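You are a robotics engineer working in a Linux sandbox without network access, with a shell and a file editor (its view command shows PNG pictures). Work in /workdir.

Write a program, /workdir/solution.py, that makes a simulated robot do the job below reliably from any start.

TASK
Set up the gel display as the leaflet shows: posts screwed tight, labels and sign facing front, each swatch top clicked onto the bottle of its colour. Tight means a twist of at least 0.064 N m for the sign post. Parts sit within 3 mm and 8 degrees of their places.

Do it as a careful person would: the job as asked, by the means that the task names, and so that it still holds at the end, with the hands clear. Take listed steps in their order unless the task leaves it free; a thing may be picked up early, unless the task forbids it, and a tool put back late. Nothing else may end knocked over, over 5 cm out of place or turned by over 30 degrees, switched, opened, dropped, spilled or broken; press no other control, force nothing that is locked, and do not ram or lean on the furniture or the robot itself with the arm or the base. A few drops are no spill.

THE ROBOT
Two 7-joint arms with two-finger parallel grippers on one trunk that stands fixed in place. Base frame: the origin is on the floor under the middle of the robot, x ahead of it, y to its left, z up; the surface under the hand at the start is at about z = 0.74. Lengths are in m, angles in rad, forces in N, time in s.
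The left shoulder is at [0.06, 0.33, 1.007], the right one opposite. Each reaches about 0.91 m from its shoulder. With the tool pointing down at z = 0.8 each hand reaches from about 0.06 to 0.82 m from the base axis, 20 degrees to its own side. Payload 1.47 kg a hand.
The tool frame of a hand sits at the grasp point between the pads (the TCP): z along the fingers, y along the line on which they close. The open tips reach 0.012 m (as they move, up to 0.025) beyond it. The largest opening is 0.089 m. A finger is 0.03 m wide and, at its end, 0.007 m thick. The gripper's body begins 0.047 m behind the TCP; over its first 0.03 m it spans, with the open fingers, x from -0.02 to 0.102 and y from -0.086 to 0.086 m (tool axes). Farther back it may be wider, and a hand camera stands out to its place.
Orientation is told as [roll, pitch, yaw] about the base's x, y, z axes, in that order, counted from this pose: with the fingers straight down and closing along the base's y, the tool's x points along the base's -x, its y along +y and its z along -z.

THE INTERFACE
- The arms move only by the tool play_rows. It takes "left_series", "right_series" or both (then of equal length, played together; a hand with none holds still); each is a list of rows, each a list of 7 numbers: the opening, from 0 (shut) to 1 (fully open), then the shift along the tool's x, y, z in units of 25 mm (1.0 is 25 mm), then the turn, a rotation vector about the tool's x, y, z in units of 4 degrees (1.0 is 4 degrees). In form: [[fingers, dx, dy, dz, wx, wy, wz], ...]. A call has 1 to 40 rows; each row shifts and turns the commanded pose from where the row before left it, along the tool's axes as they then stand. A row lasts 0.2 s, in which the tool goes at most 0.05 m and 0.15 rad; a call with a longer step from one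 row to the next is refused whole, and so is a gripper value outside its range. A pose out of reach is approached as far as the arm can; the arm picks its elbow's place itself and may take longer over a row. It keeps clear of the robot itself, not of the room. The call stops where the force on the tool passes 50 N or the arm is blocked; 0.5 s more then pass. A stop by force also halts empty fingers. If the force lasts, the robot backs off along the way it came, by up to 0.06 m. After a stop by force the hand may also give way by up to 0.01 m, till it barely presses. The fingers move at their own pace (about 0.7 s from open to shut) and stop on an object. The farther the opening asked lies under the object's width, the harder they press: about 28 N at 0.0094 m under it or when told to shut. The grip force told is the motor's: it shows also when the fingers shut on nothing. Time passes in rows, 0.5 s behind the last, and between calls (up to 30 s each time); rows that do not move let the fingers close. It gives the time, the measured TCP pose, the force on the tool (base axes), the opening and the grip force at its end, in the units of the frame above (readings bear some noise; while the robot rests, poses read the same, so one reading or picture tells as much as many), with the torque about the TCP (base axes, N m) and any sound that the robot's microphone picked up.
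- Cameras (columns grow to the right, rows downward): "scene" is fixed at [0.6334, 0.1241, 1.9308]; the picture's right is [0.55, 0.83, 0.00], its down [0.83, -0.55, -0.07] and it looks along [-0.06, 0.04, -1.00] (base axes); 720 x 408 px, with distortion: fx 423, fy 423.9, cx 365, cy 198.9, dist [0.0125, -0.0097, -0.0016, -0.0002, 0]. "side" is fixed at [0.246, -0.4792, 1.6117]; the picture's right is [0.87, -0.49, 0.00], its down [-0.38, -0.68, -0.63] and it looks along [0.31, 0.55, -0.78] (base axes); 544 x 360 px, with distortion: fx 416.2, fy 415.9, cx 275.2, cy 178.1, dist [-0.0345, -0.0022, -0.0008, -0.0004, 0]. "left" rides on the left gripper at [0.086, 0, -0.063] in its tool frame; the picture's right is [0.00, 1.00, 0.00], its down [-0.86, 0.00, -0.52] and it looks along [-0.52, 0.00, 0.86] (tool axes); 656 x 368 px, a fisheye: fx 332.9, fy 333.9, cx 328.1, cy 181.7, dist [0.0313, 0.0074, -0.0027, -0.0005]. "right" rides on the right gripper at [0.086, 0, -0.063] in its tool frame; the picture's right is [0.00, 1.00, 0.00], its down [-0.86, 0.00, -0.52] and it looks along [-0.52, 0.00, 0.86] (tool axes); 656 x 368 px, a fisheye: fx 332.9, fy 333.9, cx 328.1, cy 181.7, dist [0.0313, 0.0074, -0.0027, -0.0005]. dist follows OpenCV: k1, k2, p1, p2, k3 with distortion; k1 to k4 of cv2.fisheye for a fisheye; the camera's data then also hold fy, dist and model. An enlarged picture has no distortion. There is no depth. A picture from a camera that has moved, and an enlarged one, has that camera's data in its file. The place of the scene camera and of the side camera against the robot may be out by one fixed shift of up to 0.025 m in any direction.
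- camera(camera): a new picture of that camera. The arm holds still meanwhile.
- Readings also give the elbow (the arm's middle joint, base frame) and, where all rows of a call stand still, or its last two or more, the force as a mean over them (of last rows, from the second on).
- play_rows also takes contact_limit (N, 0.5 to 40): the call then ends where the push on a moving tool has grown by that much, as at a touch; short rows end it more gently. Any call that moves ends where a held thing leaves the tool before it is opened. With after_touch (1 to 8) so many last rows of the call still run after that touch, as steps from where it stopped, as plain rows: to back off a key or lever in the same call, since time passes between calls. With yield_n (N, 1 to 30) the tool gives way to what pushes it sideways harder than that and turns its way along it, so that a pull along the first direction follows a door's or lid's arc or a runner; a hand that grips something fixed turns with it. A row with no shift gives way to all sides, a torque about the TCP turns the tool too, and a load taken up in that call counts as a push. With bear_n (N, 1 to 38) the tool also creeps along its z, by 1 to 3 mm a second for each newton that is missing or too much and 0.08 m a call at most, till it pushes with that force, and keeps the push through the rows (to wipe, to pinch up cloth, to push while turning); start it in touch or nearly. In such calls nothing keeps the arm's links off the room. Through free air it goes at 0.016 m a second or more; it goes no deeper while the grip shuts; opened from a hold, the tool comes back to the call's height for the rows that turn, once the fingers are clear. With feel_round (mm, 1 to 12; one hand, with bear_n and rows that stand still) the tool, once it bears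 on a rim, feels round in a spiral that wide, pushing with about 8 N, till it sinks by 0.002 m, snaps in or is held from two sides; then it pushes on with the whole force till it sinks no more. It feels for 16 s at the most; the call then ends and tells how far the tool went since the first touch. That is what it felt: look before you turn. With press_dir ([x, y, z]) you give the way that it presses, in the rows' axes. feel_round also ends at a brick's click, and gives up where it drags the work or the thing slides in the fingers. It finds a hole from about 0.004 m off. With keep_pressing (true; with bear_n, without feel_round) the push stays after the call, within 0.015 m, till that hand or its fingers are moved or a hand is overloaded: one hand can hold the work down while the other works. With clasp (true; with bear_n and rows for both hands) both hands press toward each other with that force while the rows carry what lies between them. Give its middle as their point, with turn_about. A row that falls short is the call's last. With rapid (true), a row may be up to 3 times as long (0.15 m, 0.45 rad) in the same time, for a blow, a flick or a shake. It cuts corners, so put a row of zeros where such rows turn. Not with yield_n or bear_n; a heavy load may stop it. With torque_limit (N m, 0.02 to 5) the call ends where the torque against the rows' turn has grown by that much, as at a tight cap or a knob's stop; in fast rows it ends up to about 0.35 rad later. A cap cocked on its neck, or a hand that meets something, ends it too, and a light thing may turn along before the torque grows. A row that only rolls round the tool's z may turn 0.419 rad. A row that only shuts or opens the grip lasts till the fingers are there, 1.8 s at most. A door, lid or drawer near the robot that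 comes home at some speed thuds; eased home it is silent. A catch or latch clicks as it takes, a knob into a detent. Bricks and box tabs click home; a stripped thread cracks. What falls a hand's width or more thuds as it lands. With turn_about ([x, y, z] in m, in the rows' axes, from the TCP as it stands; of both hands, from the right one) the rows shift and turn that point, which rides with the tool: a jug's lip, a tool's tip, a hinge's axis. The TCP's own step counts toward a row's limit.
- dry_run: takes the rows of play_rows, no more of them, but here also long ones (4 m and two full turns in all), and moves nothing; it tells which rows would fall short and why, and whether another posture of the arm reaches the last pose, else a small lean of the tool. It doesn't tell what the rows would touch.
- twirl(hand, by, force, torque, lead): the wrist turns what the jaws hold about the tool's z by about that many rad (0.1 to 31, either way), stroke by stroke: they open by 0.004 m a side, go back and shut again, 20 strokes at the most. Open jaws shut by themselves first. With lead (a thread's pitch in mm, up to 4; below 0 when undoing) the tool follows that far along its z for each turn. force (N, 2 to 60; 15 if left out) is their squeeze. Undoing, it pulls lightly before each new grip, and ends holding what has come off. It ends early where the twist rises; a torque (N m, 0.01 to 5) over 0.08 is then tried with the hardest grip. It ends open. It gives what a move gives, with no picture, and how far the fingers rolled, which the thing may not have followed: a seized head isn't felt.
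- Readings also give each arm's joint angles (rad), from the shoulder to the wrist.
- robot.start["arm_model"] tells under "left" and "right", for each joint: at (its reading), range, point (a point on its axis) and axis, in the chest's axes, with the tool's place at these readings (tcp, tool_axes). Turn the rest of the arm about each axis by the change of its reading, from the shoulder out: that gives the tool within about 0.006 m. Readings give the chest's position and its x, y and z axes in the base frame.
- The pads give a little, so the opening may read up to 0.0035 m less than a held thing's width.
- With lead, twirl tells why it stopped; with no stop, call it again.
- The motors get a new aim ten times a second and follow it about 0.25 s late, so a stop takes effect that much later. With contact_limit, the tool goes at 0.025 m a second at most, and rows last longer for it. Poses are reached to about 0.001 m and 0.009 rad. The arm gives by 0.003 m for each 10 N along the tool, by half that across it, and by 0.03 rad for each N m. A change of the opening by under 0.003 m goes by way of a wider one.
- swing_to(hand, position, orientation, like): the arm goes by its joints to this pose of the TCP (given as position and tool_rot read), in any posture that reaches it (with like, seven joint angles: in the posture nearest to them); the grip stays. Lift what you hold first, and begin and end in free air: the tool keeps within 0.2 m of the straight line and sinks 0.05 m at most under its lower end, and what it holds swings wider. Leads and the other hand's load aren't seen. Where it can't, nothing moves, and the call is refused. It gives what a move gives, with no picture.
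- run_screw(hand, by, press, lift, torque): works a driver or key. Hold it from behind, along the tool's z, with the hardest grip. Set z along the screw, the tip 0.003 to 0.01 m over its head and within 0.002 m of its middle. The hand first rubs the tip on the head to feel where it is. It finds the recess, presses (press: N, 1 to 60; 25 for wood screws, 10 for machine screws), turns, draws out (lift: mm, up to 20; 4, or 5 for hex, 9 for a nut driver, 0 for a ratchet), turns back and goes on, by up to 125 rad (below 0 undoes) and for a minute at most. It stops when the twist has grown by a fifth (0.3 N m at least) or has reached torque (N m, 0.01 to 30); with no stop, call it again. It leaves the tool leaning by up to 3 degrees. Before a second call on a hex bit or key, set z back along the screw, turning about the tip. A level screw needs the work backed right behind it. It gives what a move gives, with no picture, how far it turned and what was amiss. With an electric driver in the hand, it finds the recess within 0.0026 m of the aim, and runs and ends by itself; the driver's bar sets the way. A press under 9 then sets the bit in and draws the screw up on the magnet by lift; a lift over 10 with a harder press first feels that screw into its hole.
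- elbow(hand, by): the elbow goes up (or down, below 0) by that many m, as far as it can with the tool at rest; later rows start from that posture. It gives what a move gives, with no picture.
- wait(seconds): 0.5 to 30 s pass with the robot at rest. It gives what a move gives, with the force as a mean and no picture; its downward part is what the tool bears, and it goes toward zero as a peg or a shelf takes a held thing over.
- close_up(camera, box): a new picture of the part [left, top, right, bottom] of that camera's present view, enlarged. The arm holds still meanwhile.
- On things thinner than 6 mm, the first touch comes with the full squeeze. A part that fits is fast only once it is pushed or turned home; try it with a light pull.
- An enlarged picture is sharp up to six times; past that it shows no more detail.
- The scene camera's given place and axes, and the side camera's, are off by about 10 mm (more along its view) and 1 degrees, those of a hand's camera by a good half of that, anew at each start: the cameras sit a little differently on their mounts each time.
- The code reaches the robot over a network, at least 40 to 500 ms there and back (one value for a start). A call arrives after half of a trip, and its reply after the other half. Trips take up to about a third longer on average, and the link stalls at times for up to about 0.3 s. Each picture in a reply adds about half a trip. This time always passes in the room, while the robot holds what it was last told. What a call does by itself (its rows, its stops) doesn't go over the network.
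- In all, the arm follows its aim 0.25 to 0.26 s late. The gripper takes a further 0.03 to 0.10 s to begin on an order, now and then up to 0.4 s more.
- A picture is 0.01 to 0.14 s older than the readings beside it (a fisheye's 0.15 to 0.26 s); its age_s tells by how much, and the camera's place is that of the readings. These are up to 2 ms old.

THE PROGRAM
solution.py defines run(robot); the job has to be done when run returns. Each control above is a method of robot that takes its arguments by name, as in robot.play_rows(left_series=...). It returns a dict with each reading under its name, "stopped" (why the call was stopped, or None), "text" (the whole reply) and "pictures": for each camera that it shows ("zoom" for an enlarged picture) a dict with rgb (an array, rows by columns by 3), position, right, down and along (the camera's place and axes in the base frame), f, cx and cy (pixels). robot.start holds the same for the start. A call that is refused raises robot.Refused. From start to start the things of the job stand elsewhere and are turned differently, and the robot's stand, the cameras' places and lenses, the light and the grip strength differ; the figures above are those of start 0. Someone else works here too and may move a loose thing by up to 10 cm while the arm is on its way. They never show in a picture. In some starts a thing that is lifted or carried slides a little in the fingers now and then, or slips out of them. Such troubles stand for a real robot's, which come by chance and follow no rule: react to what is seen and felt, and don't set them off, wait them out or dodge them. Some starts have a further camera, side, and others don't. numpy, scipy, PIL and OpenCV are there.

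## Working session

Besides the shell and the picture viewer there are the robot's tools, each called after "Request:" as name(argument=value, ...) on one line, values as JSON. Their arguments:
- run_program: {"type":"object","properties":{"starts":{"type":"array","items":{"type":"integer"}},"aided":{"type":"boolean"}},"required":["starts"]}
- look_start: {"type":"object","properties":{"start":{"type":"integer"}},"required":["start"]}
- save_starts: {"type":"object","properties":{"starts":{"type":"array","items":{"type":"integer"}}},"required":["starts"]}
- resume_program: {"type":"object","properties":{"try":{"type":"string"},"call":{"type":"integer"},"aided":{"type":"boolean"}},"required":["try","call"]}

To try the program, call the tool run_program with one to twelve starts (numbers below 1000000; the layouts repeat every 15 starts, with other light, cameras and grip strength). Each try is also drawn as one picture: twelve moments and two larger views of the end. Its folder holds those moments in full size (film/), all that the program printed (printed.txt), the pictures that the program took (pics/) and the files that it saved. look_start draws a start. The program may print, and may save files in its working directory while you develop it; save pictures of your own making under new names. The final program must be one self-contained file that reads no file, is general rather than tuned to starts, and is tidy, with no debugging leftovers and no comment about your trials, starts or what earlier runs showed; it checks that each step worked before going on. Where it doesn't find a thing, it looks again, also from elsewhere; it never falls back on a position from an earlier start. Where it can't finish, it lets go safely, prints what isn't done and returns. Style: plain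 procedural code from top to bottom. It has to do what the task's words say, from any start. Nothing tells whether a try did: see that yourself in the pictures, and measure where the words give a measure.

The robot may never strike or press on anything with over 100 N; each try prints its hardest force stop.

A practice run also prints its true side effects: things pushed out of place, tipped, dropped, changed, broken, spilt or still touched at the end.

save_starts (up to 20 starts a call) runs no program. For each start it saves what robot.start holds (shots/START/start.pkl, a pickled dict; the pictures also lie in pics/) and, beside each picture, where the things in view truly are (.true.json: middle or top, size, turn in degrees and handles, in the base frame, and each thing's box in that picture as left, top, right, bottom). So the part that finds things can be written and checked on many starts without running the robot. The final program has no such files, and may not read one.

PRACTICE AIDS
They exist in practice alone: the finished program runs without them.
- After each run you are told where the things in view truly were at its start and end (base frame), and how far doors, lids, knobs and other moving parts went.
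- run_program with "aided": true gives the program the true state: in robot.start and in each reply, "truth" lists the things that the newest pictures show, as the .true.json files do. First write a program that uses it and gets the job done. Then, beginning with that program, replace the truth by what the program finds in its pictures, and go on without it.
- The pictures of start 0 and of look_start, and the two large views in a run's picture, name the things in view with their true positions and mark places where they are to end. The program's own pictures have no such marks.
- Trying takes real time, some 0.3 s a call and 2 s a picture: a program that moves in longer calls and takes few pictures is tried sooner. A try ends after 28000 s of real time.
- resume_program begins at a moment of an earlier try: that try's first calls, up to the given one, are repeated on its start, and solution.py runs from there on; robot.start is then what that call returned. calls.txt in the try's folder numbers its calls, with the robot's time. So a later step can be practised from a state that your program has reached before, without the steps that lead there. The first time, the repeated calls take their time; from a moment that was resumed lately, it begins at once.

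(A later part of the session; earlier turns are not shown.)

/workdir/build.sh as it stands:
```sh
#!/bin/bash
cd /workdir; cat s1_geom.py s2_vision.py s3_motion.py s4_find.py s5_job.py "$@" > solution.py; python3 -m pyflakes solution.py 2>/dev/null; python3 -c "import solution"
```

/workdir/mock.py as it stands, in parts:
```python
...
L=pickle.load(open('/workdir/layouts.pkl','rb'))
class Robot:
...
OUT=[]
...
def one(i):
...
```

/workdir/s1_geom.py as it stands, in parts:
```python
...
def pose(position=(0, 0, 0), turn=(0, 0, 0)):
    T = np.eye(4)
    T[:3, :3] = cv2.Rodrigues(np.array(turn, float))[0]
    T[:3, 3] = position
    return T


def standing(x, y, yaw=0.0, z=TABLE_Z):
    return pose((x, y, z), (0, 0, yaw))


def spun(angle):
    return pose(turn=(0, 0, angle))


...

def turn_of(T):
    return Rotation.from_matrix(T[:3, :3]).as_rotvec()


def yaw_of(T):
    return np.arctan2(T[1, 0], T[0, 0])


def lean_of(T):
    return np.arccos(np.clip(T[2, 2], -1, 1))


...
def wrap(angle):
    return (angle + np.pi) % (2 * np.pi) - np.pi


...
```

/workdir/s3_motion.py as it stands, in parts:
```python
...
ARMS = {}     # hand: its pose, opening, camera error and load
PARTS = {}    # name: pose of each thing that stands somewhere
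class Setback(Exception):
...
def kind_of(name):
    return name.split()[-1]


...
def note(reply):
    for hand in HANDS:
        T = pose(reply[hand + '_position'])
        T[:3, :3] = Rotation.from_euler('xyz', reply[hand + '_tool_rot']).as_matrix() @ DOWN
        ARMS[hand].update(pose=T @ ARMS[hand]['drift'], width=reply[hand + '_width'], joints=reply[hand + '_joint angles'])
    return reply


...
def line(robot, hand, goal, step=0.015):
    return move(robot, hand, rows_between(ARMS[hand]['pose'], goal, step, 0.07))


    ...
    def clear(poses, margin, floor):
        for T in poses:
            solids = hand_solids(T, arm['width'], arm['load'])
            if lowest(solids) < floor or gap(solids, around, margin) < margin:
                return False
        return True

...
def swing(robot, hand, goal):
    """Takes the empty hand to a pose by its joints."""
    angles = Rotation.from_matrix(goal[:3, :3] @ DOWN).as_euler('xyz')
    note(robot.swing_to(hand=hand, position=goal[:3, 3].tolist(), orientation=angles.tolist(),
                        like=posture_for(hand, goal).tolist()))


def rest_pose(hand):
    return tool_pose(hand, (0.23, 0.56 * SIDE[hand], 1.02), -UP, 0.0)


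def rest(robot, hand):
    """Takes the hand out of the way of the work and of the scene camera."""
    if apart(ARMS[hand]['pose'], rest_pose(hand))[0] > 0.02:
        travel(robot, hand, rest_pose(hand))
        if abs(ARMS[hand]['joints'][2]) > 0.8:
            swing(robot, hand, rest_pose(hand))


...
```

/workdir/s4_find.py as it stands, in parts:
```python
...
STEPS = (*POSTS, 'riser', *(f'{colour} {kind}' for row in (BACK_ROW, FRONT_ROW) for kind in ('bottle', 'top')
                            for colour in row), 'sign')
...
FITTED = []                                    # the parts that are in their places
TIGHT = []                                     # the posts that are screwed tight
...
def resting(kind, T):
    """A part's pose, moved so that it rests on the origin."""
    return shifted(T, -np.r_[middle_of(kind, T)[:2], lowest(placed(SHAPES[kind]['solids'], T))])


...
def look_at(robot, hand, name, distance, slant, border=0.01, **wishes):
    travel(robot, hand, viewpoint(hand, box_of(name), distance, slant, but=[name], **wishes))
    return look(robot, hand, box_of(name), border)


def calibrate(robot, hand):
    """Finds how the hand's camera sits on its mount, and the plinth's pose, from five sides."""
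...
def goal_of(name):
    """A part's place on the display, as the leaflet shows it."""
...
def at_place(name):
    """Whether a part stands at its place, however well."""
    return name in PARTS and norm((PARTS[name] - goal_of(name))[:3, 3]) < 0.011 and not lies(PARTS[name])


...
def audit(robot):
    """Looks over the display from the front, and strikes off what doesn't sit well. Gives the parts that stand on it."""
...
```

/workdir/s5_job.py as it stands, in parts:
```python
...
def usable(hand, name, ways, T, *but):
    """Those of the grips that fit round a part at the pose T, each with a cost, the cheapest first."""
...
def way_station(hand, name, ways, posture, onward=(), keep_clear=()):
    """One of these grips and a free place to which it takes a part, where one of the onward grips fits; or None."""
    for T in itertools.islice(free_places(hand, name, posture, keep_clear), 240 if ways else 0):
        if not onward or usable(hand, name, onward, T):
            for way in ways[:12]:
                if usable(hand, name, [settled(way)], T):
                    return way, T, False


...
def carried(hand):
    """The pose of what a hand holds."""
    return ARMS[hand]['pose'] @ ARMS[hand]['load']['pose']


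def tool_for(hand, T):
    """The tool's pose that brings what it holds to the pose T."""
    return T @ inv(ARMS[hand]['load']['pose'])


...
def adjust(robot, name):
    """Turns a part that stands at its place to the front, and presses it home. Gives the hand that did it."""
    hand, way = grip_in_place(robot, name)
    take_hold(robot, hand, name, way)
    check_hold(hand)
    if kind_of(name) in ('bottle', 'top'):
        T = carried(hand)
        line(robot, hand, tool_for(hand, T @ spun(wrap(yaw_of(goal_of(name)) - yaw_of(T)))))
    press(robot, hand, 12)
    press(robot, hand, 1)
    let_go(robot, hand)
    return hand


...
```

```bash
cd /workdir && cat dbg.py mock.py dev.py dv.sh e12.py t28.py
```

```text
# ======== development hooks (not part of the final program)
import pickle as _pk, time as _time, sys as _sys, traceback as _tb
np.set_printoptions(precision=4, suppress=True, linewidth=200)
LOG = []; TRUTH = {}; _F = open('debug.txt', 'w'); _N = [0, 0.0, 0]
def say(*a): print(f'{_N[0]:4d} {_N[1]:6.1f}', *a, file=_F, flush=True)
def _truth(reply):
    seen = {}
    for t in reply.get('truth') or []:
        k = seen[t['name']] = seen.get(t['name'], -1) + 1
        TRUTH[t['name'] + (str(k) if t['name'] == 'sign post' else '')] = t
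def _chain(depth=2):
    fr = _sys._getframe(depth); chain = []
    while fr and fr.f_code.co_name != 'run' and len(chain) < 9:
        if not fr.f_code.co_name.startswith(('<', '_')): chain.append(fr.f_code.co_name)
        fr = fr.f_back
    return chain
def _p(T): return f'({T[0,3]*1000:.1f} {T[1,3]*1000:.1f} {T[2,3]*1000:.1f} y{np.degrees(yaw_of(T)):.1f} l{np.degrees(lean_of(T)):.1f})'
CMD = {}
def _read(r, h):
    T = pose(r[h + '_position']); T[:3, :3] = Rotation.from_euler('xyz', r[h + '_tool_rot']).as_matrix() @ DOWN; return T
def _track(name, kw, r):
    if name in ('close_up', 'camera', 'wait'): return
    for h in HANDS:
        if name == 'play_rows' and h + '_series' in kw and h in CMD and not r['stopped'] and 'bear_n' not in kw:
            for row in kw[h + '_series']: CMD[h] = CMD[h] @ pose(np.array(row[1:4]) * .025, np.array(row[4:]) * np.radians(4))
            c = _chain()
            if 'close_on' in c and 'open_to' not in c: D = inv(CMD[h]) @ _read(r, h); CMD['e'] = CMD.get('e', [])[-1:] + [(D[:3, 3] * 1000).round(1)]
        elif h + '_series' in kw or kw.get('hand') == h: CMD[h] = _read(r, h)
class _Spy:
    def __init__(self, robot): self._r = robot; self.start = robot.start; self.Refused = robot.Refused; _truth(robot.start)
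    def __getattr__(self, name):
        f = getattr(self._r, name)
        def call(**kw):
            _N[0] += 1
            r = f(**kw); _truth(r); _track(name, kw, r); _N[1] = r.get('t', _N[1])
            if name == 'close_up':
                _N[2] += 1
                LOG.append(dict(n=_N[0], camera=kw['camera'], chain=_chain(), truth=dict(TRUTH), fits=[], fitted=list(FITTED),
                                arms={h: dict(a, load=a['load'] and dict(a['load'])) for h, a in ARMS.items()}, parts=dict(PARTS), scene=SCENE['error']))
            elif r.get('stopped') or r.get('heard') or name in ('twirl', 'elbow', 'swing_to') or any(k in kw for k in ('bear_n', 'contact_limit')):
                h = kw.get('hand') or ('left' if 'left_series' in kw else 'right')
                say(' ', name, '<'.join(_chain()[:3]), {k: v for k, v in kw.items() if 'series' not in k and k not in ('position', 'orientation', 'like', 'press_dir', 'hand')},
                    'z', r[h + '_position'][2], 'F', r[h + '_contact_force'], 'w', r[h + '_width'], *(f'{k}={str(v)[:90]}' for k, v in r.items() if v and (k in ('stopped', 'heard', 'fingers rolled') or 'since' in k)),
                    *([np.array(r[h + '_joint angles']).round(1)] if name in ('elbow', 'swing_to') else []))
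            return r
        return call
def _wrap(name, before=None, after=None):
    f = globals()[name]
    def g(*a, **k):
        if before: before(*a, **k)
        r = f(*a, **k)
        if after: after(r, *a, **k)
        return r
    g.__code__ = g.__code__.replace(co_name='_w'); globals()[name] = g
def _true(name):
    k = kind_of(name); P = PARTS.get(name)
    c = [t for n, t in TRUTH.items() if k in n.rstrip('01').split()[-1:] and (k not in ('bottle', 'top') or n.split()[0] == name.split()[0])]
    if not c or P is None: return ''
    t = min(c, key=lambda t: norm(np.array(t['centre'][:2]) - P[:2, 3]))
    return f"true ({t['centre'][0]*1000:.0f} {t['centre'][1]*1000:.0f} {t['foot_top_z'][0]*1000:.0f} y{t['yaw']:.0f} l{t['tilt']:.0f})"
def _refined(r, kind, views, T, *a, **k):
    c = _chain(3)
    if c[0] in ('search', 'nail_side'): return
    if 'audit' in c and c[0] != 'audit' and r[1] > .85 and apart(r[0], T)[0] < .002 and apart(r[0], T)[1] < .07: LOG[-1]['fits'].append((kind, r[0])); return
    LOG[-1]['fits'].append((kind, r[0])); say('  refine', c[0], kind, f'pic{_N[2]} share {r[1]:.2f} d', ((r[0] - T)[:3, 3] * 1000).round(1), f'{np.degrees(apart(r[0], T)[1]):.1f}')
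_wrap('refine', after=_refined)
_wrap('align', after=lambda r, *a: _chain(3)[0] not in ('refine', 'fit_load') and say('  align', _chain(3)[0], f'pic{_N[2]} share {r[1]:.2f} p', (r[0] * 1000).round(1)))
_wrap('inspect', after=lambda r, robot, hand, name: say(' inspected', name, _p(PARTS[name]), _true(name)))
_wrap('calibrate', after=lambda r, robot, hand: say('calibrated', hand, _p(PARTS['plinth']), _true('plinth')))
_wrap('close_on', before=lambda robot, hand, name, way: say(' close_on', hand, name, f"cost {np.degrees(way['cost']):.0f} roll {roll_of(hand, PARTS[name] @ way['pose']):.2f}"),
      after=lambda r, robot, hand, name, way: say('  width', ARMS[hand]['width'], 'err', ((ARMS[hand]['pose'] - PARTS[name] @ way['pose'])[:3, 3] * 1000).round(1), 'lag', *CMD.get('e', [])))
def _loaded(r, robot, hand, eyes, *a):
    ld = ARMS[hand]['load']; C = ARMS[hand]['pose'] @ r[0]; n = ld['name']
    for l in LOG[-len(eyes):]: l['fits'].append((kind_of(n), C))
    try: o = off_goal(n, C); o = f'off {o[0]*1000:.1f} {o[1]*1000:.1f} {np.degrees(o[2]):.1f}' if o[0] < .05 else ''
    except KeyError: o = ''
    t = [t for m, t in TRUTH.items() if kind_of(n) in m and (kind_of(n) not in ('bottle', 'top') or m.split()[0] == n.split()[0])]
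    mid = apply(C, box_of(n, np.eye(4)).mean(0))
    if t: t = min(t, key=lambda t: norm(t['centre'] - mid)); o += f" true-fit {((t['centre'] - mid) @ ARMS[hand]['pose'][:3, :3] * 1000).round(1)}"
    say(f'  load pic{_N[2]} share {r[1]:.2f} d', ((r[0] - ld['pose'])[:3, 3] * 1000).round(1), f"{np.degrees(apart(r[0], ld['pose'])[1]):.1f}", o)
_wrap('fit_load', after=_loaded)
_wrap('install', before=lambda robot, name: say('INSTALL', name), after=lambda r, robot, name: say(' done', name, _p(PARTS[name]), _true(name)))
_wrap('move_aside', before=lambda robot, name, *a: say('ASIDE', name))
_wrap('set_down', before=lambda robot, hand, T, *a: say(' set_down', _p(T)))
_wrap('pull', before=lambda robot, peg, poses: say('PULL', _p(poses[0]), _p(poses[-1])))
_wrap('find_all', after=lambda r, view, names: say('found', 'missing', [n for n in names if n not in PARTS], 'plinth' in PARTS and _p(PARTS['plinth'])))
_wrap('adjust', before=lambda robot, name: say('ADJUST', name))
_wrap('make_room', before=lambda robot, name: say('ROOM', name))
_wrap('audit', after=lambda r, robot: say('AUDIT there', len(r), 'fitted', len(FITTED)))
_attempt = attempt
def attempt(step, *a):
    def traced(*a):
        try: step(*a)
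        except Exception as e:
            if not isinstance(e, _Setback): say('ERROR', _tb.format_exc())
            raise
    return _attempt(traced, *a)
_Setback = Setback
class Setback(_Setback):
    def __init__(self, text):
        super().__init__(text)
        if _chain()[0] != 'plan': say('SETBACK', text, '<'.join(_chain()))
_run = run
def run(robot):
    t0 = _time.process_time()
    try: _run(_Spy(robot))
    except Exception as e:
        say(_tb.format_exc()); print('ERROR', repr(e))
    finally:
        _pk.dump(LOG, open('log.pkl', 'wb')); say('cpu', round(_time.process_time() - t0))
"""Kinematic stand-in for the robot with perfect vision, to try the planners offline."""
import pickle,json,sys,time,numpy as np,traceback
from scipy.spatial.transform import Rotation as R
import solution as S
L=pickle.load(open('/workdir/layouts.pkl','rb'))
class Robot:
    class Refused(Exception): pass
    def __init__(s,i):
        s.start=pickle.load(open(f'/workdir/shots/{i}/start.pkl','rb'));s.T={};s.w={};s.rows=0;s.calls=0;s.want=0
        for h in S.HANDS:
            s.T[h]=S.pose(s.start[h+'_position']);s.T[h][:3,:3]=S.DOWN;s.w[h]=0.0885
    def reply(s):
        s.calls+=1;r={'stopped':None,'text':'rose to the torque','t':s.rows*.2,'heard':'snap'}
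        for h in S.HANDS:
            r[h+'_position']=s.T[h][:3,3].copy();r[h+'_tool_rot']=R.from_matrix(s.T[h][:3,:3]@S.DOWN).as_euler('xyz');r[h+'_width']=s.w[h];r[h+'_joint angles']=S.posture_for(h,s.T[h])
        return r
    def play_rows(s,**k):
        for h in S.HANDS:
            for row in k.get(h+'_series',[]):
                d=np.array(row[1:4])*.025;w=np.array(row[4:])*np.radians(4)
                assert np.linalg.norm(d)<.05 and np.linalg.norm(w)<.15,row
                s.T[h]=s.T[h]@S.pose(d,w);s.w[h]=row[0]*.0885 or s.want;s.rows+=1
            if h+'_series' in k and k.get('contact_limit',9)<4: s.T[h]=S.shifted(s.T[h],.004*S.UP)
        return s.reply()
    def swing_to(s,hand,position,orientation,like):
        s.T[hand]=S.pose(position);s.T[hand][:3,:3]=R.from_euler('xyz',orientation).as_matrix()@S.DOWN;return s.reply()
    def wait(s,**k): return s.reply()
    def elbow(s,**k): return s.reply()
    def twirl(s,**k): return s.reply()
    def close_up(s,camera,box):
        C=s.T[camera]@S.MOUNT if camera in s.T else np.eye(4);s.calls+=1
        return {'pictures':{'zoom':dict(rgb=np.zeros((9,9,3),np.uint8),f=500,cx=4,cy=4,position=C[:3,3],right=C[:3,0],down=C[:3,1],along=C[:3,2])}}
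S.refine=lambda kind,views,T,*a:(T,1.0)
S.match=lambda views,kind,colour,poses,*a:(poses[0],1,1.0)
S.align=lambda shape,views,place,spread,*a:(np.zeros(len(spread)),1.0)
S.label_side=lambda views,T,s:T
S.nail_side=lambda views,T,s:T if len(views)>1 else None
S.table_grey=lambda v:np.ones(3)
S.fit_load=lambda robot,hand,eyes,b=0:(S.ARMS[hand]['load']['pose'],1.0,[S.look(robot,e,S.box_of('plinth')) for e in eyes])
S.survey=lambda robot:[S.rest(robot,h) for h in S.HANDS]
_close=S.close_on
OUT=[]
def close_on(robot,hand,name,way):
    robot.want=way['width'];w=name.split()
    OUT.append(f"{w[0][:3]}{w[-1][0].upper()}{hand[0] if (hand=='left')!=(w[-1] in('bottle','riser')) else ''}"+(f"{np.degrees(way['cost']):.0f}" if way['cost'] else ''))
    _close(robot,hand,name,way)
S.close_on=close_on
def one(i):
    if L[i] is None: return f'{i} none'
    S.PARTS.clear();S.FITTED.clear();S.TIGHT.clear();OUT.clear();r=Robot(i);t0=time.time();rng=np.random.default_rng(i)
    def bearings(robot):
        S.PARTS.update(L[i])
        for n in S.THINGS:
            if n not in S.PARTS and 'top' in n: S.PARTS[n]=S.standing(.5+.05*S.THINGS.index(n)%4,-.4)
            if n in S.PARTS and 'top' in n: S.PARTS[n]=S.standing(*S.PARTS[n][:2,3],rng.uniform(-3,3))
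        for h in S.HANDS: S.calibrate(robot,h)
    S.get_bearings=bearings
    try: S.run(r);e=''
    except S.Setback as x: e='FAIL '+str(x)+' @'+'>'.join(f.name for f in traceback.extract_tb(x.__traceback__)[2:])
    P=S.PARTS['plinth']
    return f"{i} P({P[0,3]:.2f},{P[1,3]:.2f},{np.degrees(S.yaw_of(P)):.0f}) {' '.join(OUT)} t={r.rows*.2:.0f} calls={r.calls} cpu={time.time()-t0:.0f} {e}"
if __name__=='__main__':
    from multiprocessing import Pool
    with Pool(2) as p:
        for o in p.imap(one,list(map(int,sys.argv[1:]))): print(o,flush=True)
import json,glob,pickle,time,sys,os
for _f in ('s1_geom.py','s2_vision.py'): exec(open('/workdir/'+_f).read())
np.set_printoptions(precision=3, suppress=True, linewidth=170)
def loadv(f,E=np.eye(4)):
    c=json.load(open(f.replace('.png','.json')))
    rgb=cv2.imread(f)[:,:,::-1].astype(np.float32)/255
    T=camera_pose(c)
    return dict(rgb=rgb,f=c['f'],centre=np.array([c['cx'],c['cy']]),pose=T@E,given=T,screens=[],file=f)
def overlay(view,items,scale=1,gamma=0.7,screens=()):
    im=(255*np.clip(view['rgb'],0,1)**gamma).astype(np.uint8)
    im=cv2.resize(im,None,fx=scale,fy=scale,interpolation=cv2.INTER_CUBIC)
    for kind,T in items:
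        Tc=inv(view['pose'])@T
        pts,n,c=edges(SHAPES[kind] if isinstance(kind,str) else kind,view,Tc,list(screens)+view['screens'])
        for u,v in (pixels(view,apply(Tc,pts))+0.5)*scale-0.5:
            cv2.circle(im,(int(round(u*16)),int(round(v*16))),12,(0,255,0),-1,cv2.LINE_AA,4)
    return im
def save(ims,cols=3,out='/workdir/pics/m.png',scale=1):
    ims=[i if i.dtype==np.uint8 else (255*np.clip(i,0,1)).astype(np.uint8) for i in ims]
    if scale!=1: ims=[cv2.resize(i,None,fx=scale,fy=scale,interpolation=cv2.INTER_AREA) for i in ims]
    h=max(i.shape[0] for i in ims);w=max(i.shape[1] for i in ims);cols=min(cols,len(ims))
    W=np.zeros((h*-(-len(ims)//cols),w*cols,3),np.uint8)
    for j,i in enumerate(ims): W[j//cols*h:j//cols*h+i.shape[0],j%cols*w:j%cols*w+i.shape[1]]=i
    cv2.imwrite(out,W[...,::-1])
for _f in ('s3_motion.py','s4_find.py','s5_job.py'): exec(open('/workdir/'+_f).read())
def loadrun(d):
    L=pickle.load(open(d+'/log.pkl','rb'));fs=sorted(glob.glob(d+'/pics/*zoom.png'),key=lambda f:int(os.path.basename(f).split('_')[0]))
    assert len(L)==len(fs),(len(L),len(fs))
    V=[]
    for l,f in zip(L,fs):
        v=loadv(f);v.update(l)
        if l['camera'] in HANDS:
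            a=l['arms'][l['camera']];v['tool']=v['given']@inv(MOUNT);v['pose']=v['given']@a['error']
            v['screens']=hand_solids(v['tool'],a['width'])[2:];v['grey']=a.get('grey')
        V.append(v)
    return V
def tpose(t): return standing(t['centre'][0], t['centre'][1], np.radians(t['yaw']), t['foot_top_z'][0])
def devcal(V,hand,T0,screens=()):
    W=[v for v in V if v['camera']==hand and v['tag']=='display plinth']
    def place(p,v): return inv(v['given']@pose(p[:3],p[3:6]))@T0@standing(p[6],p[7],p[8],0)
    p,s=align(SHAPES['plinth'],W,place,[.006,.006,.012]+[.012]*3+[.02,.02,.1],0.02,screens)
    E=pose(p[:3],p[3:6])
    for v in V:
        if v['camera']==hand: v['pose']=v['given']@E
    return p,s,T0@standing(p[6],p[7],p[8],0),W
def calibrated(r):
    V=loadrun(r);T0=tpose(V[0]['truth']['display plinth']);P={}
    for h in HANDS: P[h]=devcal(V,h,T0)[2]
    return V,P
def element_fit(el,items,spread,reach=0.002,others=()):
    """items: (view, pose); fits shift(3, mm) and growth of half size (3, mm) of one solid or mark"""
    pts=el.get('corners',el.get('outline'));mid=(pts.max(0)+pts.min(0))/2;half=np.maximum(np.ptp(pts,axis=0)/2,1e-3)
    shape={'solids':[el] if 'corners' in el else [],'marks':[] if 'corners' in el else [el]}
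    W=[dict(v,T=T,screens=v['screens']+placed(list(others) if 'corners' in el else [],T)) for v,T in items]
    def place(p,v):
        A=np.diag(np.r_[1+p[3:]/half,1]);return inv(v['pose'])@v['T']@pose(mid+p[:3])@A@pose(-mid)
    p,s=align(shape,W,place,np.array(spread)*MM+1e-7,reach)
    return np.round((mid+p[:3])*1000,2),np.round((half+p[3:])*1000,2),round(s,2)
def shot(i,zoom=1.9):
    c=pickle.load(open(f'/workdir/shots/{i}/start.pkl','rb'))['pictures']['scene']
    H,W=c['rgb'].shape[:2];f=c['f']*zoom;ce=np.array([c['cx'],c['cy']])*zoom
    u,v=np.meshgrid(np.arange(int(W*zoom)),np.arange(int(H*zoom)))
    uv=raw_pixels(c,np.c_[((u-ce[0])/f).ravel(),((v-ce[1])/f).ravel(),np.ones(u.size)]).reshape(*u.shape,2).astype('f4')
    rgb=cv2.remap(c['rgb'],uv,None,cv2.INTER_CUBIC).astype('f4')/255
    th=json.load(open(f'/workdir/shots/{i}/pics/000_scene.true.json'))['things']
    return dict(rgb=rgb,f=f,centre=ce,pose=camera_pose(c),given=camera_pose(c),screens=[],things=th,zoom=zoom)

def pics(d,ks,scale=.5,cols=4,all=False):
    L=pickle.load(open(d+'/log.pkl','rb'));fs=sorted(glob.glob(d+'/pics/*zoom.png'),key=lambda f:int(os.path.basename(f).split('_')[0]));ims=[]
    for k in ks:
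        l=L[k-1];v=loadv(fs[k-1])
        if l['camera'] in HANDS:
            a=l['arms'][l['camera']];v['pose']=v['given']@a['error'];v['screens']=hand_solids(v['given']@inv(MOUNT),a['width'])[2:]
        else: v['pose']=l['scene']@v['given']
        im=overlay(v,[(kind_of(n),T) for n,T in l['parts'].items()] if all else l['fits']);cv2.putText(im,f"{k} {l['chain'][1:3]}",(5,25),0,.7,(255,255,0),2);ims.append(im)
    save(ims,cols,scale=scale)

def scene_of(d,k):
    """scene view whose last tile is picture k, with PARTS as they then were"""
    L=pickle.load(open(d+'/log.pkl','rb'));fs=sorted(glob.glob(d+'/pics/*zoom.png'),key=lambda f:int(os.path.basename(f).split('_')[0]))
    tiles=[loadv(f) for f in fs[k-4:k]];view=chart(tiles,TABLE_MIDDLE,0.72,1.3*MM)[0]
    view.update(given=view['pose'],pose=L[k-1]['scene']@view['pose']);view['grey']=table_grey(view)
    PARTS.clear();PARTS.update(L[k-1]['parts']);FITTED[:]=L[k-1]['fitted'];ARMS.update(L[k-1]['arms']);view['truth']=L[k-1]['truth'];return view

def crop(d,k,box=None,size=400,all=False):
    d='/workdir/runs/'+d
    L=pickle.load(open(d+'/log.pkl','rb'));fs=sorted(glob.glob(d+'/pics/*zoom.png'),key=lambda f:int(os.path.basename(f).split('_')[0]))
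    l=L[k-1];v=loadv(fs[k-1]);a=l['arms'][l['camera']];v['pose']=v['given']@a['error'];v['screens']=hand_solids(v['given']@inv(MOUNT),a['width'])[2:]
    im=overlay(v,[(kind_of(n),T) for n,T in l['parts'].items()] if all else l['fits'],scale=1)
    if box: im=im[box[1]:box[3],box[0]:box[2]]
    im=cv2.resize(im,(size,size),interpolation=cv2.INTER_AREA if not box else cv2.INTER_CUBIC);cv2.putText(im,f"{d.split('start')[-1]}: {k}",(5,20),0,.6,(255,255,0),2);return im
def truths(d,name,ks):
    L=pickle.load(open('/workdir/runs/'+d+'/log.pkl','rb'))
    for k in ks: t=L[k-1]['truth'].get(name,{});print(d,k,L[k-1]['camera'],t.get('centre'),t.get('yaw'),t.get('tilt'))
#!/bin/bash
# terse view of debug.txt: dv.sh RUN FROM TO
sed -n "/$2/,/${3:-NEVER}/p" /workdir/runs/$1/debug.txt | sed -E "s/play_rows play<//; s/stopped=stopped in row ([0-9]+) \((left|right) hand\): /stop\1 /; s/the force on the tool changed.*/touch/; s/it sank and bears again.*since the/sank/; s/\{'contact_limit': ([0-9.]+)\}/cl\1/; s/<install//; s/ +/ /g" | cut -c1-170

def _run(robot):
    for hand in HANDS:
        ARMS[hand] = {'opening': 1.0, 'drift': np.eye(4), 'error': np.eye(4), 'grey': np.ones(3), 'load': None}
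    note(robot.start)
    for hand in HANDS:
        swing(robot, hand, rest_pose(hand))
    get_bearings(robot)
    jobs = [('red top', .36, -.33, .15, 0), ('orange top', .36, -.22, .15, 0), ('yellow top', .36, -.11, .04, 1.2), ('green top', .36, 0, .15, 0), ('teal top', .45, -.06, .04, 1.2),
            ('blue top', .44, .05, .04, 1.2), ('pink top', .36, .10, .15, 0), ('teal bottle', .36, .22, .12, 0), ('green bottle', .36, .33, .04, 1.2), ('first post', .45, -.3, .03, .5)]
    dropped = []
    for name, x, y, h, lean in jobs:
        try:
            hand = nearer_hand(robot, PARTS[name][:3, 3])
            inspect(robot, hand, name)
            here = usable(hand, name, grips(kind_of(name)), PARTS[name])
            way = here[0][1]
            pick_up(robot, hand, name, way)
            goal = tool_pose(hand, (x, y, TABLE_Z + h + (0.14 if 'post' in name else .03 if 'top' in name else .07)), -UP, 0.3)
            travel(robot, hand, shifted(goal, (0, -.06, 0)) if not lean else goal)
            if lean:
                tilt = goal @ pose(turn=(0, -lean * .8, 0))
                line(robot, hand, shifted(tilt, (0, 0, .03)))
                open_to(robot, hand, .06)
            else:
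                step = [*(np.array([0, .03, 0]) @ ARMS[hand]['pose'][:3, :3] / .025), 0, 0, 0]
                r = note(robot.play_rows(**{hand + '_series': [[0.0, *step]] + [[.6, *step]] * 4}))
                ARMS[hand]['opening'] = .6
            ARMS[hand]['load'] = None
            line(robot, hand, shifted(ARMS[hand]['pose'], .08 * UP))
            dropped.append(name)
        except (Setback, robot.Refused) as e:
            say('failed', name, e); ARMS[hand]['load'] = None; open_to(robot, hand, .06)
            survey(robot)
    scene = overview(robot)
    for n, t in TRUTH.items():
        if t['tilt'] > 2 or t['centre'][0] < .5: say('TRUE', n, t['centre'], t['yaw'], t['tilt'], t['foot_top_z'])
    find_all(scene, dropped)
    for name in dropped:
        if name not in PARTS: continue
        hand = nearer_hand(robot, PARTS[name][:3, 3])
        say('VIEW', name, _p(PARTS[name]), _N[2] + 1)
        distance, slant = {'bottle': (0.17, 0.7), 'top': (0.16, 0.85), 'post': (0.26, 0.9)}[kind_of(name)]
        for turn in (0, np.pi / 2, np.pi):
            try: look_at(robot, hand, name, distance, slant, 0.025, bearing=(-2.2 + turn) * SIDE[hand])
            except Setback: pass
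from dev import *
import dev
# upright vs lying shares, scene and near
def tr(truth,n):
    k=kind_of(n); return [t for m,t in truth.items() if k in m and (k=='post' or m.split()[0]==n.split()[0])]
d='runs/023_start5'; v=scene_of(d,46)
names=['first post','green bottle','teal bottle','red top','orange top','yellow top','green top','teal top','blue top','pink top']
for n in names:
    t0=time.time(); pl=sightings([v],n)
    print(n,[tuple(round(x,2) for x in (r[1]*1e3,r[2])) for r in (outline_at([v],n,p,.04) for p in pl)],[tuple(round(x,2) for x in (r[1]*1e3,r[2])) for r in (outline_at([v],n,p,.04,True) for p in pl)],round(time.time()-t0,1))
    T=search([v],n)
    if T is not None: PARTS[n]=T
flat,known=chart([v],np.array([.42,0.0,.75]),.40,.001)
save([np.rot90(overlay(flat,[(kind_of(n),PARTS[n]) for n in names if n in PARTS],scale=2,gamma=1)[60:1580,500:1120])])
```

```bash
cd /workdir && python3 - <<'E'
s=open('mock.py').read()
s=s.replace("S.refine=lambda kind,views,T,*a:(T,1.0)\n","S.refine=lambda kind,views,T,*a:(T,1.0)\nS.first_sight=lambda view,name:S.PARTS[name]\nS.lying_side=lambda kind,views,T,s:T if len(views)>1 else None\n")
s=s.replace("S.survey=lambda robot:[S.rest(robot,h) for h in S.HANDS]\n","""S.survey=lambda robot:[[S.rest(robot,h) for h in S.HANDS],S.audit(robot)]
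_see=S.see_at_place
S.see_at_place=lambda robot,hand,name,views,least:(S.at_place(name) and _see(robot,hand,name,views,least)) or (S.look_at(robot, hand, name, 0.22, 0.7) if 0 else False)
def attempt(step,*a):
    try: step(*a);return True
    except Exception as x: OUT.append('FAIL '+repr(x)+' @'+'>'.join(f.name for f in traceback.extract_tb(x.__traceback__)[2:]));return step is S.carry_on
S.attempt=attempt
S.print=lambda *a:None
""")
s=s.replace("def one(i):\n","EXTRA={}\ndef one(i):\n    tag=i;i,_,ex=i.partition(':');i=int(i)\n")
s=s.replace("        for h in S.HANDS: S.calibrate(robot,h)\n","        exec(ex,vars(S))\n        for h in S.HANDS: S.calibrate(robot,h)\n")
s=s.replace("list(map(int,sys.argv[1:]))","sys.argv[1:]")
open('mock.py','w').write(s)
E
export OMP_NUM_THREADS=1; ./build.sh; time python3 mock.py 0 1 2 3 4 5 6 7 8 9 10 11 12 13 14
```

```text
0 P(0.46,0.04,-160) greTl teaB pliPl37 firP10 firP secP10 secP risR30 risR redB10 oraB yelB greB redT oraT yelT greTl teaB bluB purB pinB teaT bluT purT pinT sigS22 t=1087 calls=557 cpu=18 
1 P(0.47,0.03,-157) greT pliPl37 firP30 firP secP20 secP risR62 risR redB oraB yelB greB redT oraT yelT10 greT teaB bluB purB pinB teaT bluT purT pinT sigS52 t=1075 calls=546 cpu=16 
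2 P(0.46,0.03,-18) pliPl37 firP10 firP secP secP risR40 risR redB oraB yelB10 greB redT oraT yelT greT teaB bluB purB pinB teaT bluT purT pinT sigS15 t=1029 calls=522 cpu=18 
3 P(0.49,-0.01,-23) pliP37 firP firP secP secP risR30 risR redB oraB yelB greB redT oraT yelT greT teaB bluB purB pinB teaT bluTl purT pinT sigS7 t=1027 calls=521 cpu=18 
4 P(0.46,0.03,-165) pliPl37 firP20 firP secP10 secP risR55 risR redB oraB yelB20 yelB greB redT oraT yelT greT teaB bluB purB pinB teaT bluT purT pinT sigS30 t=1043 calls=532 cpu=17 
5 P(0.48,0.02,-178) pliPl37 firP10 firP secP10 secP risR66 risR redB oraB yelB greB redT oraT yelT greT teaB bluB10 purB pinB10 teaT bluT purT pinT sigS22 t=1047 calls=519 cpu=17 
6 P(0.48,-0.01,34) pliPl37 firP10 firP secP10 secP risR12 redB oraB yelB greB redT oraT yelT greT teaB bluB purB pinB teaT bluTl purT pinT sigS30 t=996 calls=505 cpu=16 
7 P(0.50,0.02,105) pliPl37 firP10 firP secP10 secP risR66 risR redB oraB yelB greB redT oraT yelT greT teaB bluB purB pinB teaT bluT10 purT pinT sigS22 t=1000 calls=515 cpu=16 
8 P(0.48,-0.02,-12) bluT pliP37 firP10 firP secP10 secP risR40 risR redB20 redB oraB yelB10 greB redT oraT yelT greT teaB bluB purB pinB teaT bluT purT pinT sigS15 t=1087 calls=556 cpu=17 
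9 P(0.46,0.01,-9) pliPl37 firP10 firP secP secP risR30 risR redB oraB yelB10 greB redT oraT yelT greT teaB bluB purB pinB teaT bluT purT pinT sigS15 t=1033 calls=526 cpu=17 
10 P(0.43,0.08,-61) bluT pliPl37 firP20 firP secP10 secP risR40 risR redB10 oraB yelB greB redT oraT yelT greT teaB bluB purB pinB teaT bluT purT pinT sigS30 t=1082 calls=540 cpu=18 
11 P(0.49,0.01,68) bluT redT pliPl37 firP10 firP secP10 secP risR32 risR redB oraB yelB greB redT oraT yelTl20 yelTl greT teaB bluB purB pinB teaT bluT purT pinT sigS22 t=1131 calls=584 cpu=19 
12 P(0.46,0.00,-7) pliPl37 firP10 firP secP10 secP risR10 redB oraB yelB20 yelB greB redT oraT yelT greT teaB bluB purB pinB teaT bluT purT pinT sigS15 t=981 calls=516 cpu=17 
13 P(0.49,0.02,-172) firP10 firP secP10 secP risR40 risR redB oraB yelB greB redT oraT yelT greT teaB bluB purB pinB teaT bluT purT pinT sigS15 t=962 calls=504 cpu=16 
14 P(0.46,0.03,-169) pliPl37 firP10 firP secP secP risR30 risR redB10 oraB yelB greB redT oraT yelT greT teaB bluB purB pinB teaT bluT purT20 purT pinT sigS15 t=1049 calls=536 cpu=17 
real	2m17.673s
user	4m15.924s
sys	0m1.976s
```

```bash
cd /workdir && cat > t30.py <<'E'
import mock,solution as S,numpy as np,sys,time
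from multiprocessing import Pool
def one(a):
    name,x,y,yaw,side=a
    S.PARTS.clear();S.FITTED.clear();S.TIGHT.clear();mock.OUT.clear();r=mock.Robot(13)
    for h in S.HANDS: S.ARMS[h]={'opening':1.0,'drift':np.eye(4),'error':np.eye(4),'grey':np.ones(3),'load':None}
    S.note(r.start)
    for h in S.HANDS: S.swing(r,h,S.rest_pose(h))
    S.PARTS.update(mock.L[13])
    for n in S.STEPS[:S.STEPS.index(name)]:
        S.TIGHT[:]=[p for p in S.POSTS if p in S.FITTED]
        S.PARTS[n]=S.goal_of(n);S.FITTED.append(n)
    k=S.kind_of(name);lean={'bottle':90,'top':113,'post':90}[k]
    S.PARTS[name]=S.standing(x,y,np.radians(yaw))@S.resting(k,S.pose(turn=(np.radians(lean),0,0))@S.spun(side*np.pi/2))
    t0=time.time()
    sd=S.set_down
    def set_down(robot,hand,T,*a): mock.OUT.append(f'->({T[0,3]:.2f},{T[1,3]:.2f},l{np.degrees(S.lean_of(T)):.0f})');sd(robot,hand,T,*a)
    S.set_down=set_down
    S.attempt(S.install,r,name);S.set_down=sd
    return f"{a} {' '.join(mock.OUT)} cpu {time.time()-t0:.0f}"
jobs=[(n,x,y,yaw,s) for n in ('green top','purple bottle','second post') for x,y in((.36,-.25),(.62,-.2),(.5,.3)) for yaw,s in zip((0,90,180,270),(0,1,2,3))]
with Pool(2) as p:
    for o in p.imap(one,jobs): print(o[:260],flush=True)
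E
export OMP_NUM_THREADS=1; time python3 t30.py; python3 mock.py "3:PARTS['riser']=standing(.938,.314,np.radians(15))" "3:PARTS['riser']=standing(.96,.2,np.radians(80))"
```

```text
('green top', 0.36, -0.25, 0, 0) greT10 ->(0.43,-0.29,l23) greT cpu 1
('green top', 0.36, -0.25, 90, 1) greT10 ->(0.43,-0.29,l23) greT cpu 1
('green top', 0.36, -0.25, 180, 2) greT10 ->(0.43,-0.29,l23) greT cpu 1
('green top', 0.36, -0.25, 270, 3) greT ->(0.43,-0.28,l113) greT10 ->(0.43,-0.29,l23) greT cpu 1
('green top', 0.62, -0.2, 0, 0) purT ->(0.43,-0.29,l0) teaT ->(0.37,-0.23,l0) greT10 ->(0.37,-0.35,l23) greT cpu 2
('green top', 0.62, -0.2, 90, 1) purT ->(0.43,-0.29,l0) greT ->(0.36,-0.23,l113) greT10 ->(0.37,-0.23,l23) greT cpu 2
('green top', 0.62, -0.2, 180, 2) greT ->(0.43,-0.30,l113) greT10 ->(0.43,-0.29,l23) greT cpu 1
('green top', 0.62, -0.2, 270, 3) purT ->(0.43,-0.29,l0) greT ->(0.37,-0.22,l113) greT10 ->(0.37,-0.23,l23) greT cpu 2
('green top', 0.5, 0.3, 0, 0) greTl10 ->(0.43,0.28,l23) greTl cpu 1
('green top', 0.5, 0.3, 90, 1) greTl ->(0.42,0.28,l113) greTl ->(0.42,0.28,l113) greTl ->(0.42,0.28,l113) greTl ->(0.42,0.28,l113) greTl ->(0.42,0.28,l113) greTl ->(0.42,0.28,l113) FAIL Setback('the green top could not be brought to its place') @fetch cpu 4
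('green top', 0.5, 0.3, 180, 2) greTl10 ->(0.43,0.28,l23) greTl cpu 1
('green top', 0.5, 0.3, 270, 3) greTl ->(0.44,0.28,l113) greTl10 ->(0.43,0.28,l23) greTl cpu 1
('purple bottle', 0.36, -0.25, 0, 0) purBr ->(0.43,-0.29,l0) purBr cpu 1
('purple bottle', 0.36, -0.25, 90, 1) purBr10 ->(0.43,-0.29,l0) purBr cpu 1
('purple bottle', 0.36, -0.25, 180, 2) purBr ->(0.43,-0.31,l90) purBr10 ->(0.43,-0.29,l0) purBr cpu 1
('purple bottle', 0.36, -0.25, 270, 3) purBr ->(0.44,-0.27,l90) purBr ->(0.43,-0.29,l0) purBr cpu 1
('purple bottle', 0.62, -0.2, 0, 0) FAIL Setback('no grip was found to move the purple top aside') @fetch>make_room>move_aside cpu 1
('purple bottle', 0.62, -0.2, 90, 1) purBr ->(0.41,-0.29,l90) purBr10 ->(0.43,-0.29,l0) purBr cpu 1
('purple bottle', 0.62, -0.2, 180, 2) FAIL Setback('no grip was found to move the purple top aside') @fetch>make_room>move_aside cpu 1
('purple bottle', 0.62, -0.2, 270, 3) FAIL Setback('no grip was found to move the purple top aside') @fetch>make_room>move_aside cpu 1
('purple bottle', 0.5, 0.3, 0, 0) purB ->(0.43,0.28,l0) purB cpu 1
('purple bottle', 0.5, 0.3, 90, 1) purB10 ->(0.43,0.28,l0) purB cpu 1
('purple bottle', 0.5, 0.3, 180, 2) purB ->(0.43,0.28,l0) purB cpu 1
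('purple bottle', 0.5, 0.3, 270, 3) purB ->(0.45,0.29,l90) purB10 ->(0.43,0.28,l0) purB cpu 1
('second post', 0.36, -0.25, 0, 0) secP ->(0.43,-0.29,l0) secP cpu 2
('second post', 0.36, -0.25, 90, 1) secP ->(0.43,-0.37,l90) secP ->(0.43,-0.29,l0) secP cpu 2
('second post', 0.36, -0.25, 180, 2) secP ->(0.43,-0.29,l0) secP cpu 2
('second post', 0.36, -0.25, 270, 3) secP ->(0.39,-0.22,l90) secP ->(0.43,-0.29,l0) secP cpu 2
('second post', 0.62, -0.2, 0, 0) purT ->(0.43,-0.29,l0) yelT ->(0.37,-0.23,l0) pinT ->(0.37,-0.35,l0) teaT ->(0.49,-0.35,l0) secP ->(0.34,-0.29,l0) secP cpu 18
('second post', 0.62, -0.2, 90, 1) secP ->(0.43,-0.37,l90) secP ->(0.43,-0.29,l0) secP cpu 2
('second post', 0.62, -0.2, 180, 2) purT ->(0.43,-0.29,l0) secP ->(0.33,-0.33,l90) secP10 ->(0.37,-0.26,l0) secP cpu 3
('second post', 0.62, -0.2, 270, 3) teaT ->(0.43,-0.29,l0) secP ->(0.37,-0.26,l0) secP cpu 2
('second post', 0.5, 0.3, 0, 0) oraB ->(0.40,0.28,l0) secPl ->(0.49,0.28,l0) secPl cpu 2
('second post', 0.5, 0.3, 90, 1) purB ->(0.43,0.16,l0) secPl10 ->(0.43,0.28,l0) secPl cpu 8
('second post', 0.5, 0.3, 180, 2) secPl ->(0.43,0.28,l0) secPl cpu 2
('second post', 0.5, 0.3, 270, 3) secPl ->(0.50,0.32,l90) secPl10 ->(0.43,0.28,l0) secPl cpu 7
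3 P(0.49,-0.01,-23) pliP37 firP firP secP secP risR60 risR redB oraB yelB greB redT oraT yelT greT teaB bluB purB pinB teaT bluTl purT pinT sigS7 t=1029 calls=522 cpu=17 
3 P(0.49,-0.01,-23) pliP37 firP firP secP secP FAIL Setback('no grip was found for the riser') @work>install>fetch>make_room t=245 calls=116 cpu=5 
real	0m43.675s
user	1m20.543s
sys	0m0.079s
```

```bash
cd /workdir && python3 - <<'E'
s=open('s5_job.py').read()
s=s.replace("""        if not onward or usable(hand, name, onward, T):
""","""        if not onward or all(usable(hand, name, onward, swivelled(T, angle)) for angle in (-0.2, 0.2)):
""")
s=s.replace("""        T = carried(hand)
        line(robot, hand, tool_for(hand, T @ spun(wrap(yaw_of(goal_of(name)) - yaw_of(T)))))
""","""        T = carried(hand)
        line(robot, hand, tool_for(hand, swivelled(T, yaw_of(goal_of(name)) - yaw_of(T))))
""")
open('s5_job.py','w').write(s)
s=open('s1_geom.py').read()
s=s.replace('''def turn_of(T):''','''def swivelled(T, angle):
    """A pose turned about the upright through its origin."""
    return pose(T[:3, 3], (0, 0, angle)) @ pose(-T[:3, 3]) @ T


def turn_of(T):''')
open('s1_geom.py','w').write(s)
E
export OMP_NUM_THREADS=1; ./build.sh; python3 t30.py | grep -E "FAIL|0.5, 0.3, 90"; python3 mock.py 1 4 5 7 11 | cut -c1-120; ./build.sh dbg.py
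```

```text
('green top', 0.5, 0.3, 90, 1) greTl ->(0.43,0.27,l113) greTl10 ->(0.43,0.28,l23) greTl cpu 1
('purple bottle', 0.62, -0.2, 0, 0) FAIL Setback('no grip was found to move the purple top aside') @fetch>make_room>move_aside cpu 1
('purple bottle', 0.62, -0.2, 180, 2) FAIL Setback('no grip was found to move the purple top aside') @fetch>make_room>move_aside cpu 1
('purple bottle', 0.62, -0.2, 270, 3) FAIL Setback('no grip was found to move the purple top aside') @fetch>make_room>move_aside cpu 1
('purple bottle', 0.5, 0.3, 90, 1) purB10 ->(0.43,0.28,l0) purB cpu 1
('second post', 0.5, 0.3, 90, 1) purB ->(0.43,0.16,l0) secPl10 ->(0.43,0.28,l0) secPl cpu 8
1 P(0.47,0.03,-157) greT pliPl37 firP30 firP secP20 secP risR62 risR redB oraB yelB greB redT oraT yelT10 greT teaB bluB
4 P(0.46,0.03,-165) pliPl37 firP20 firP secP10 secP risR55 risR redB oraB yelB20 yelB greB redT oraT yelT greT teaB bluB
5 P(0.48,0.02,-178) pliPl37 firP10 firP secP10 secP risR66 risR redB oraB yelB greB redT oraT yelT greT teaB bluB10 purB
7 P(0.50,0.02,105) pliPl37 firP10 firP secP10 secP risR66 risR redB oraB yelB greB redT oraT yelT greT teaB bluB purB pi
11 P(0.49,0.01,68) bluT redT pliPl37 firP10 firP secP10 secP risR32 risR redB oraB yelB greB redT oraT yelTl20 yelTl gre
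```

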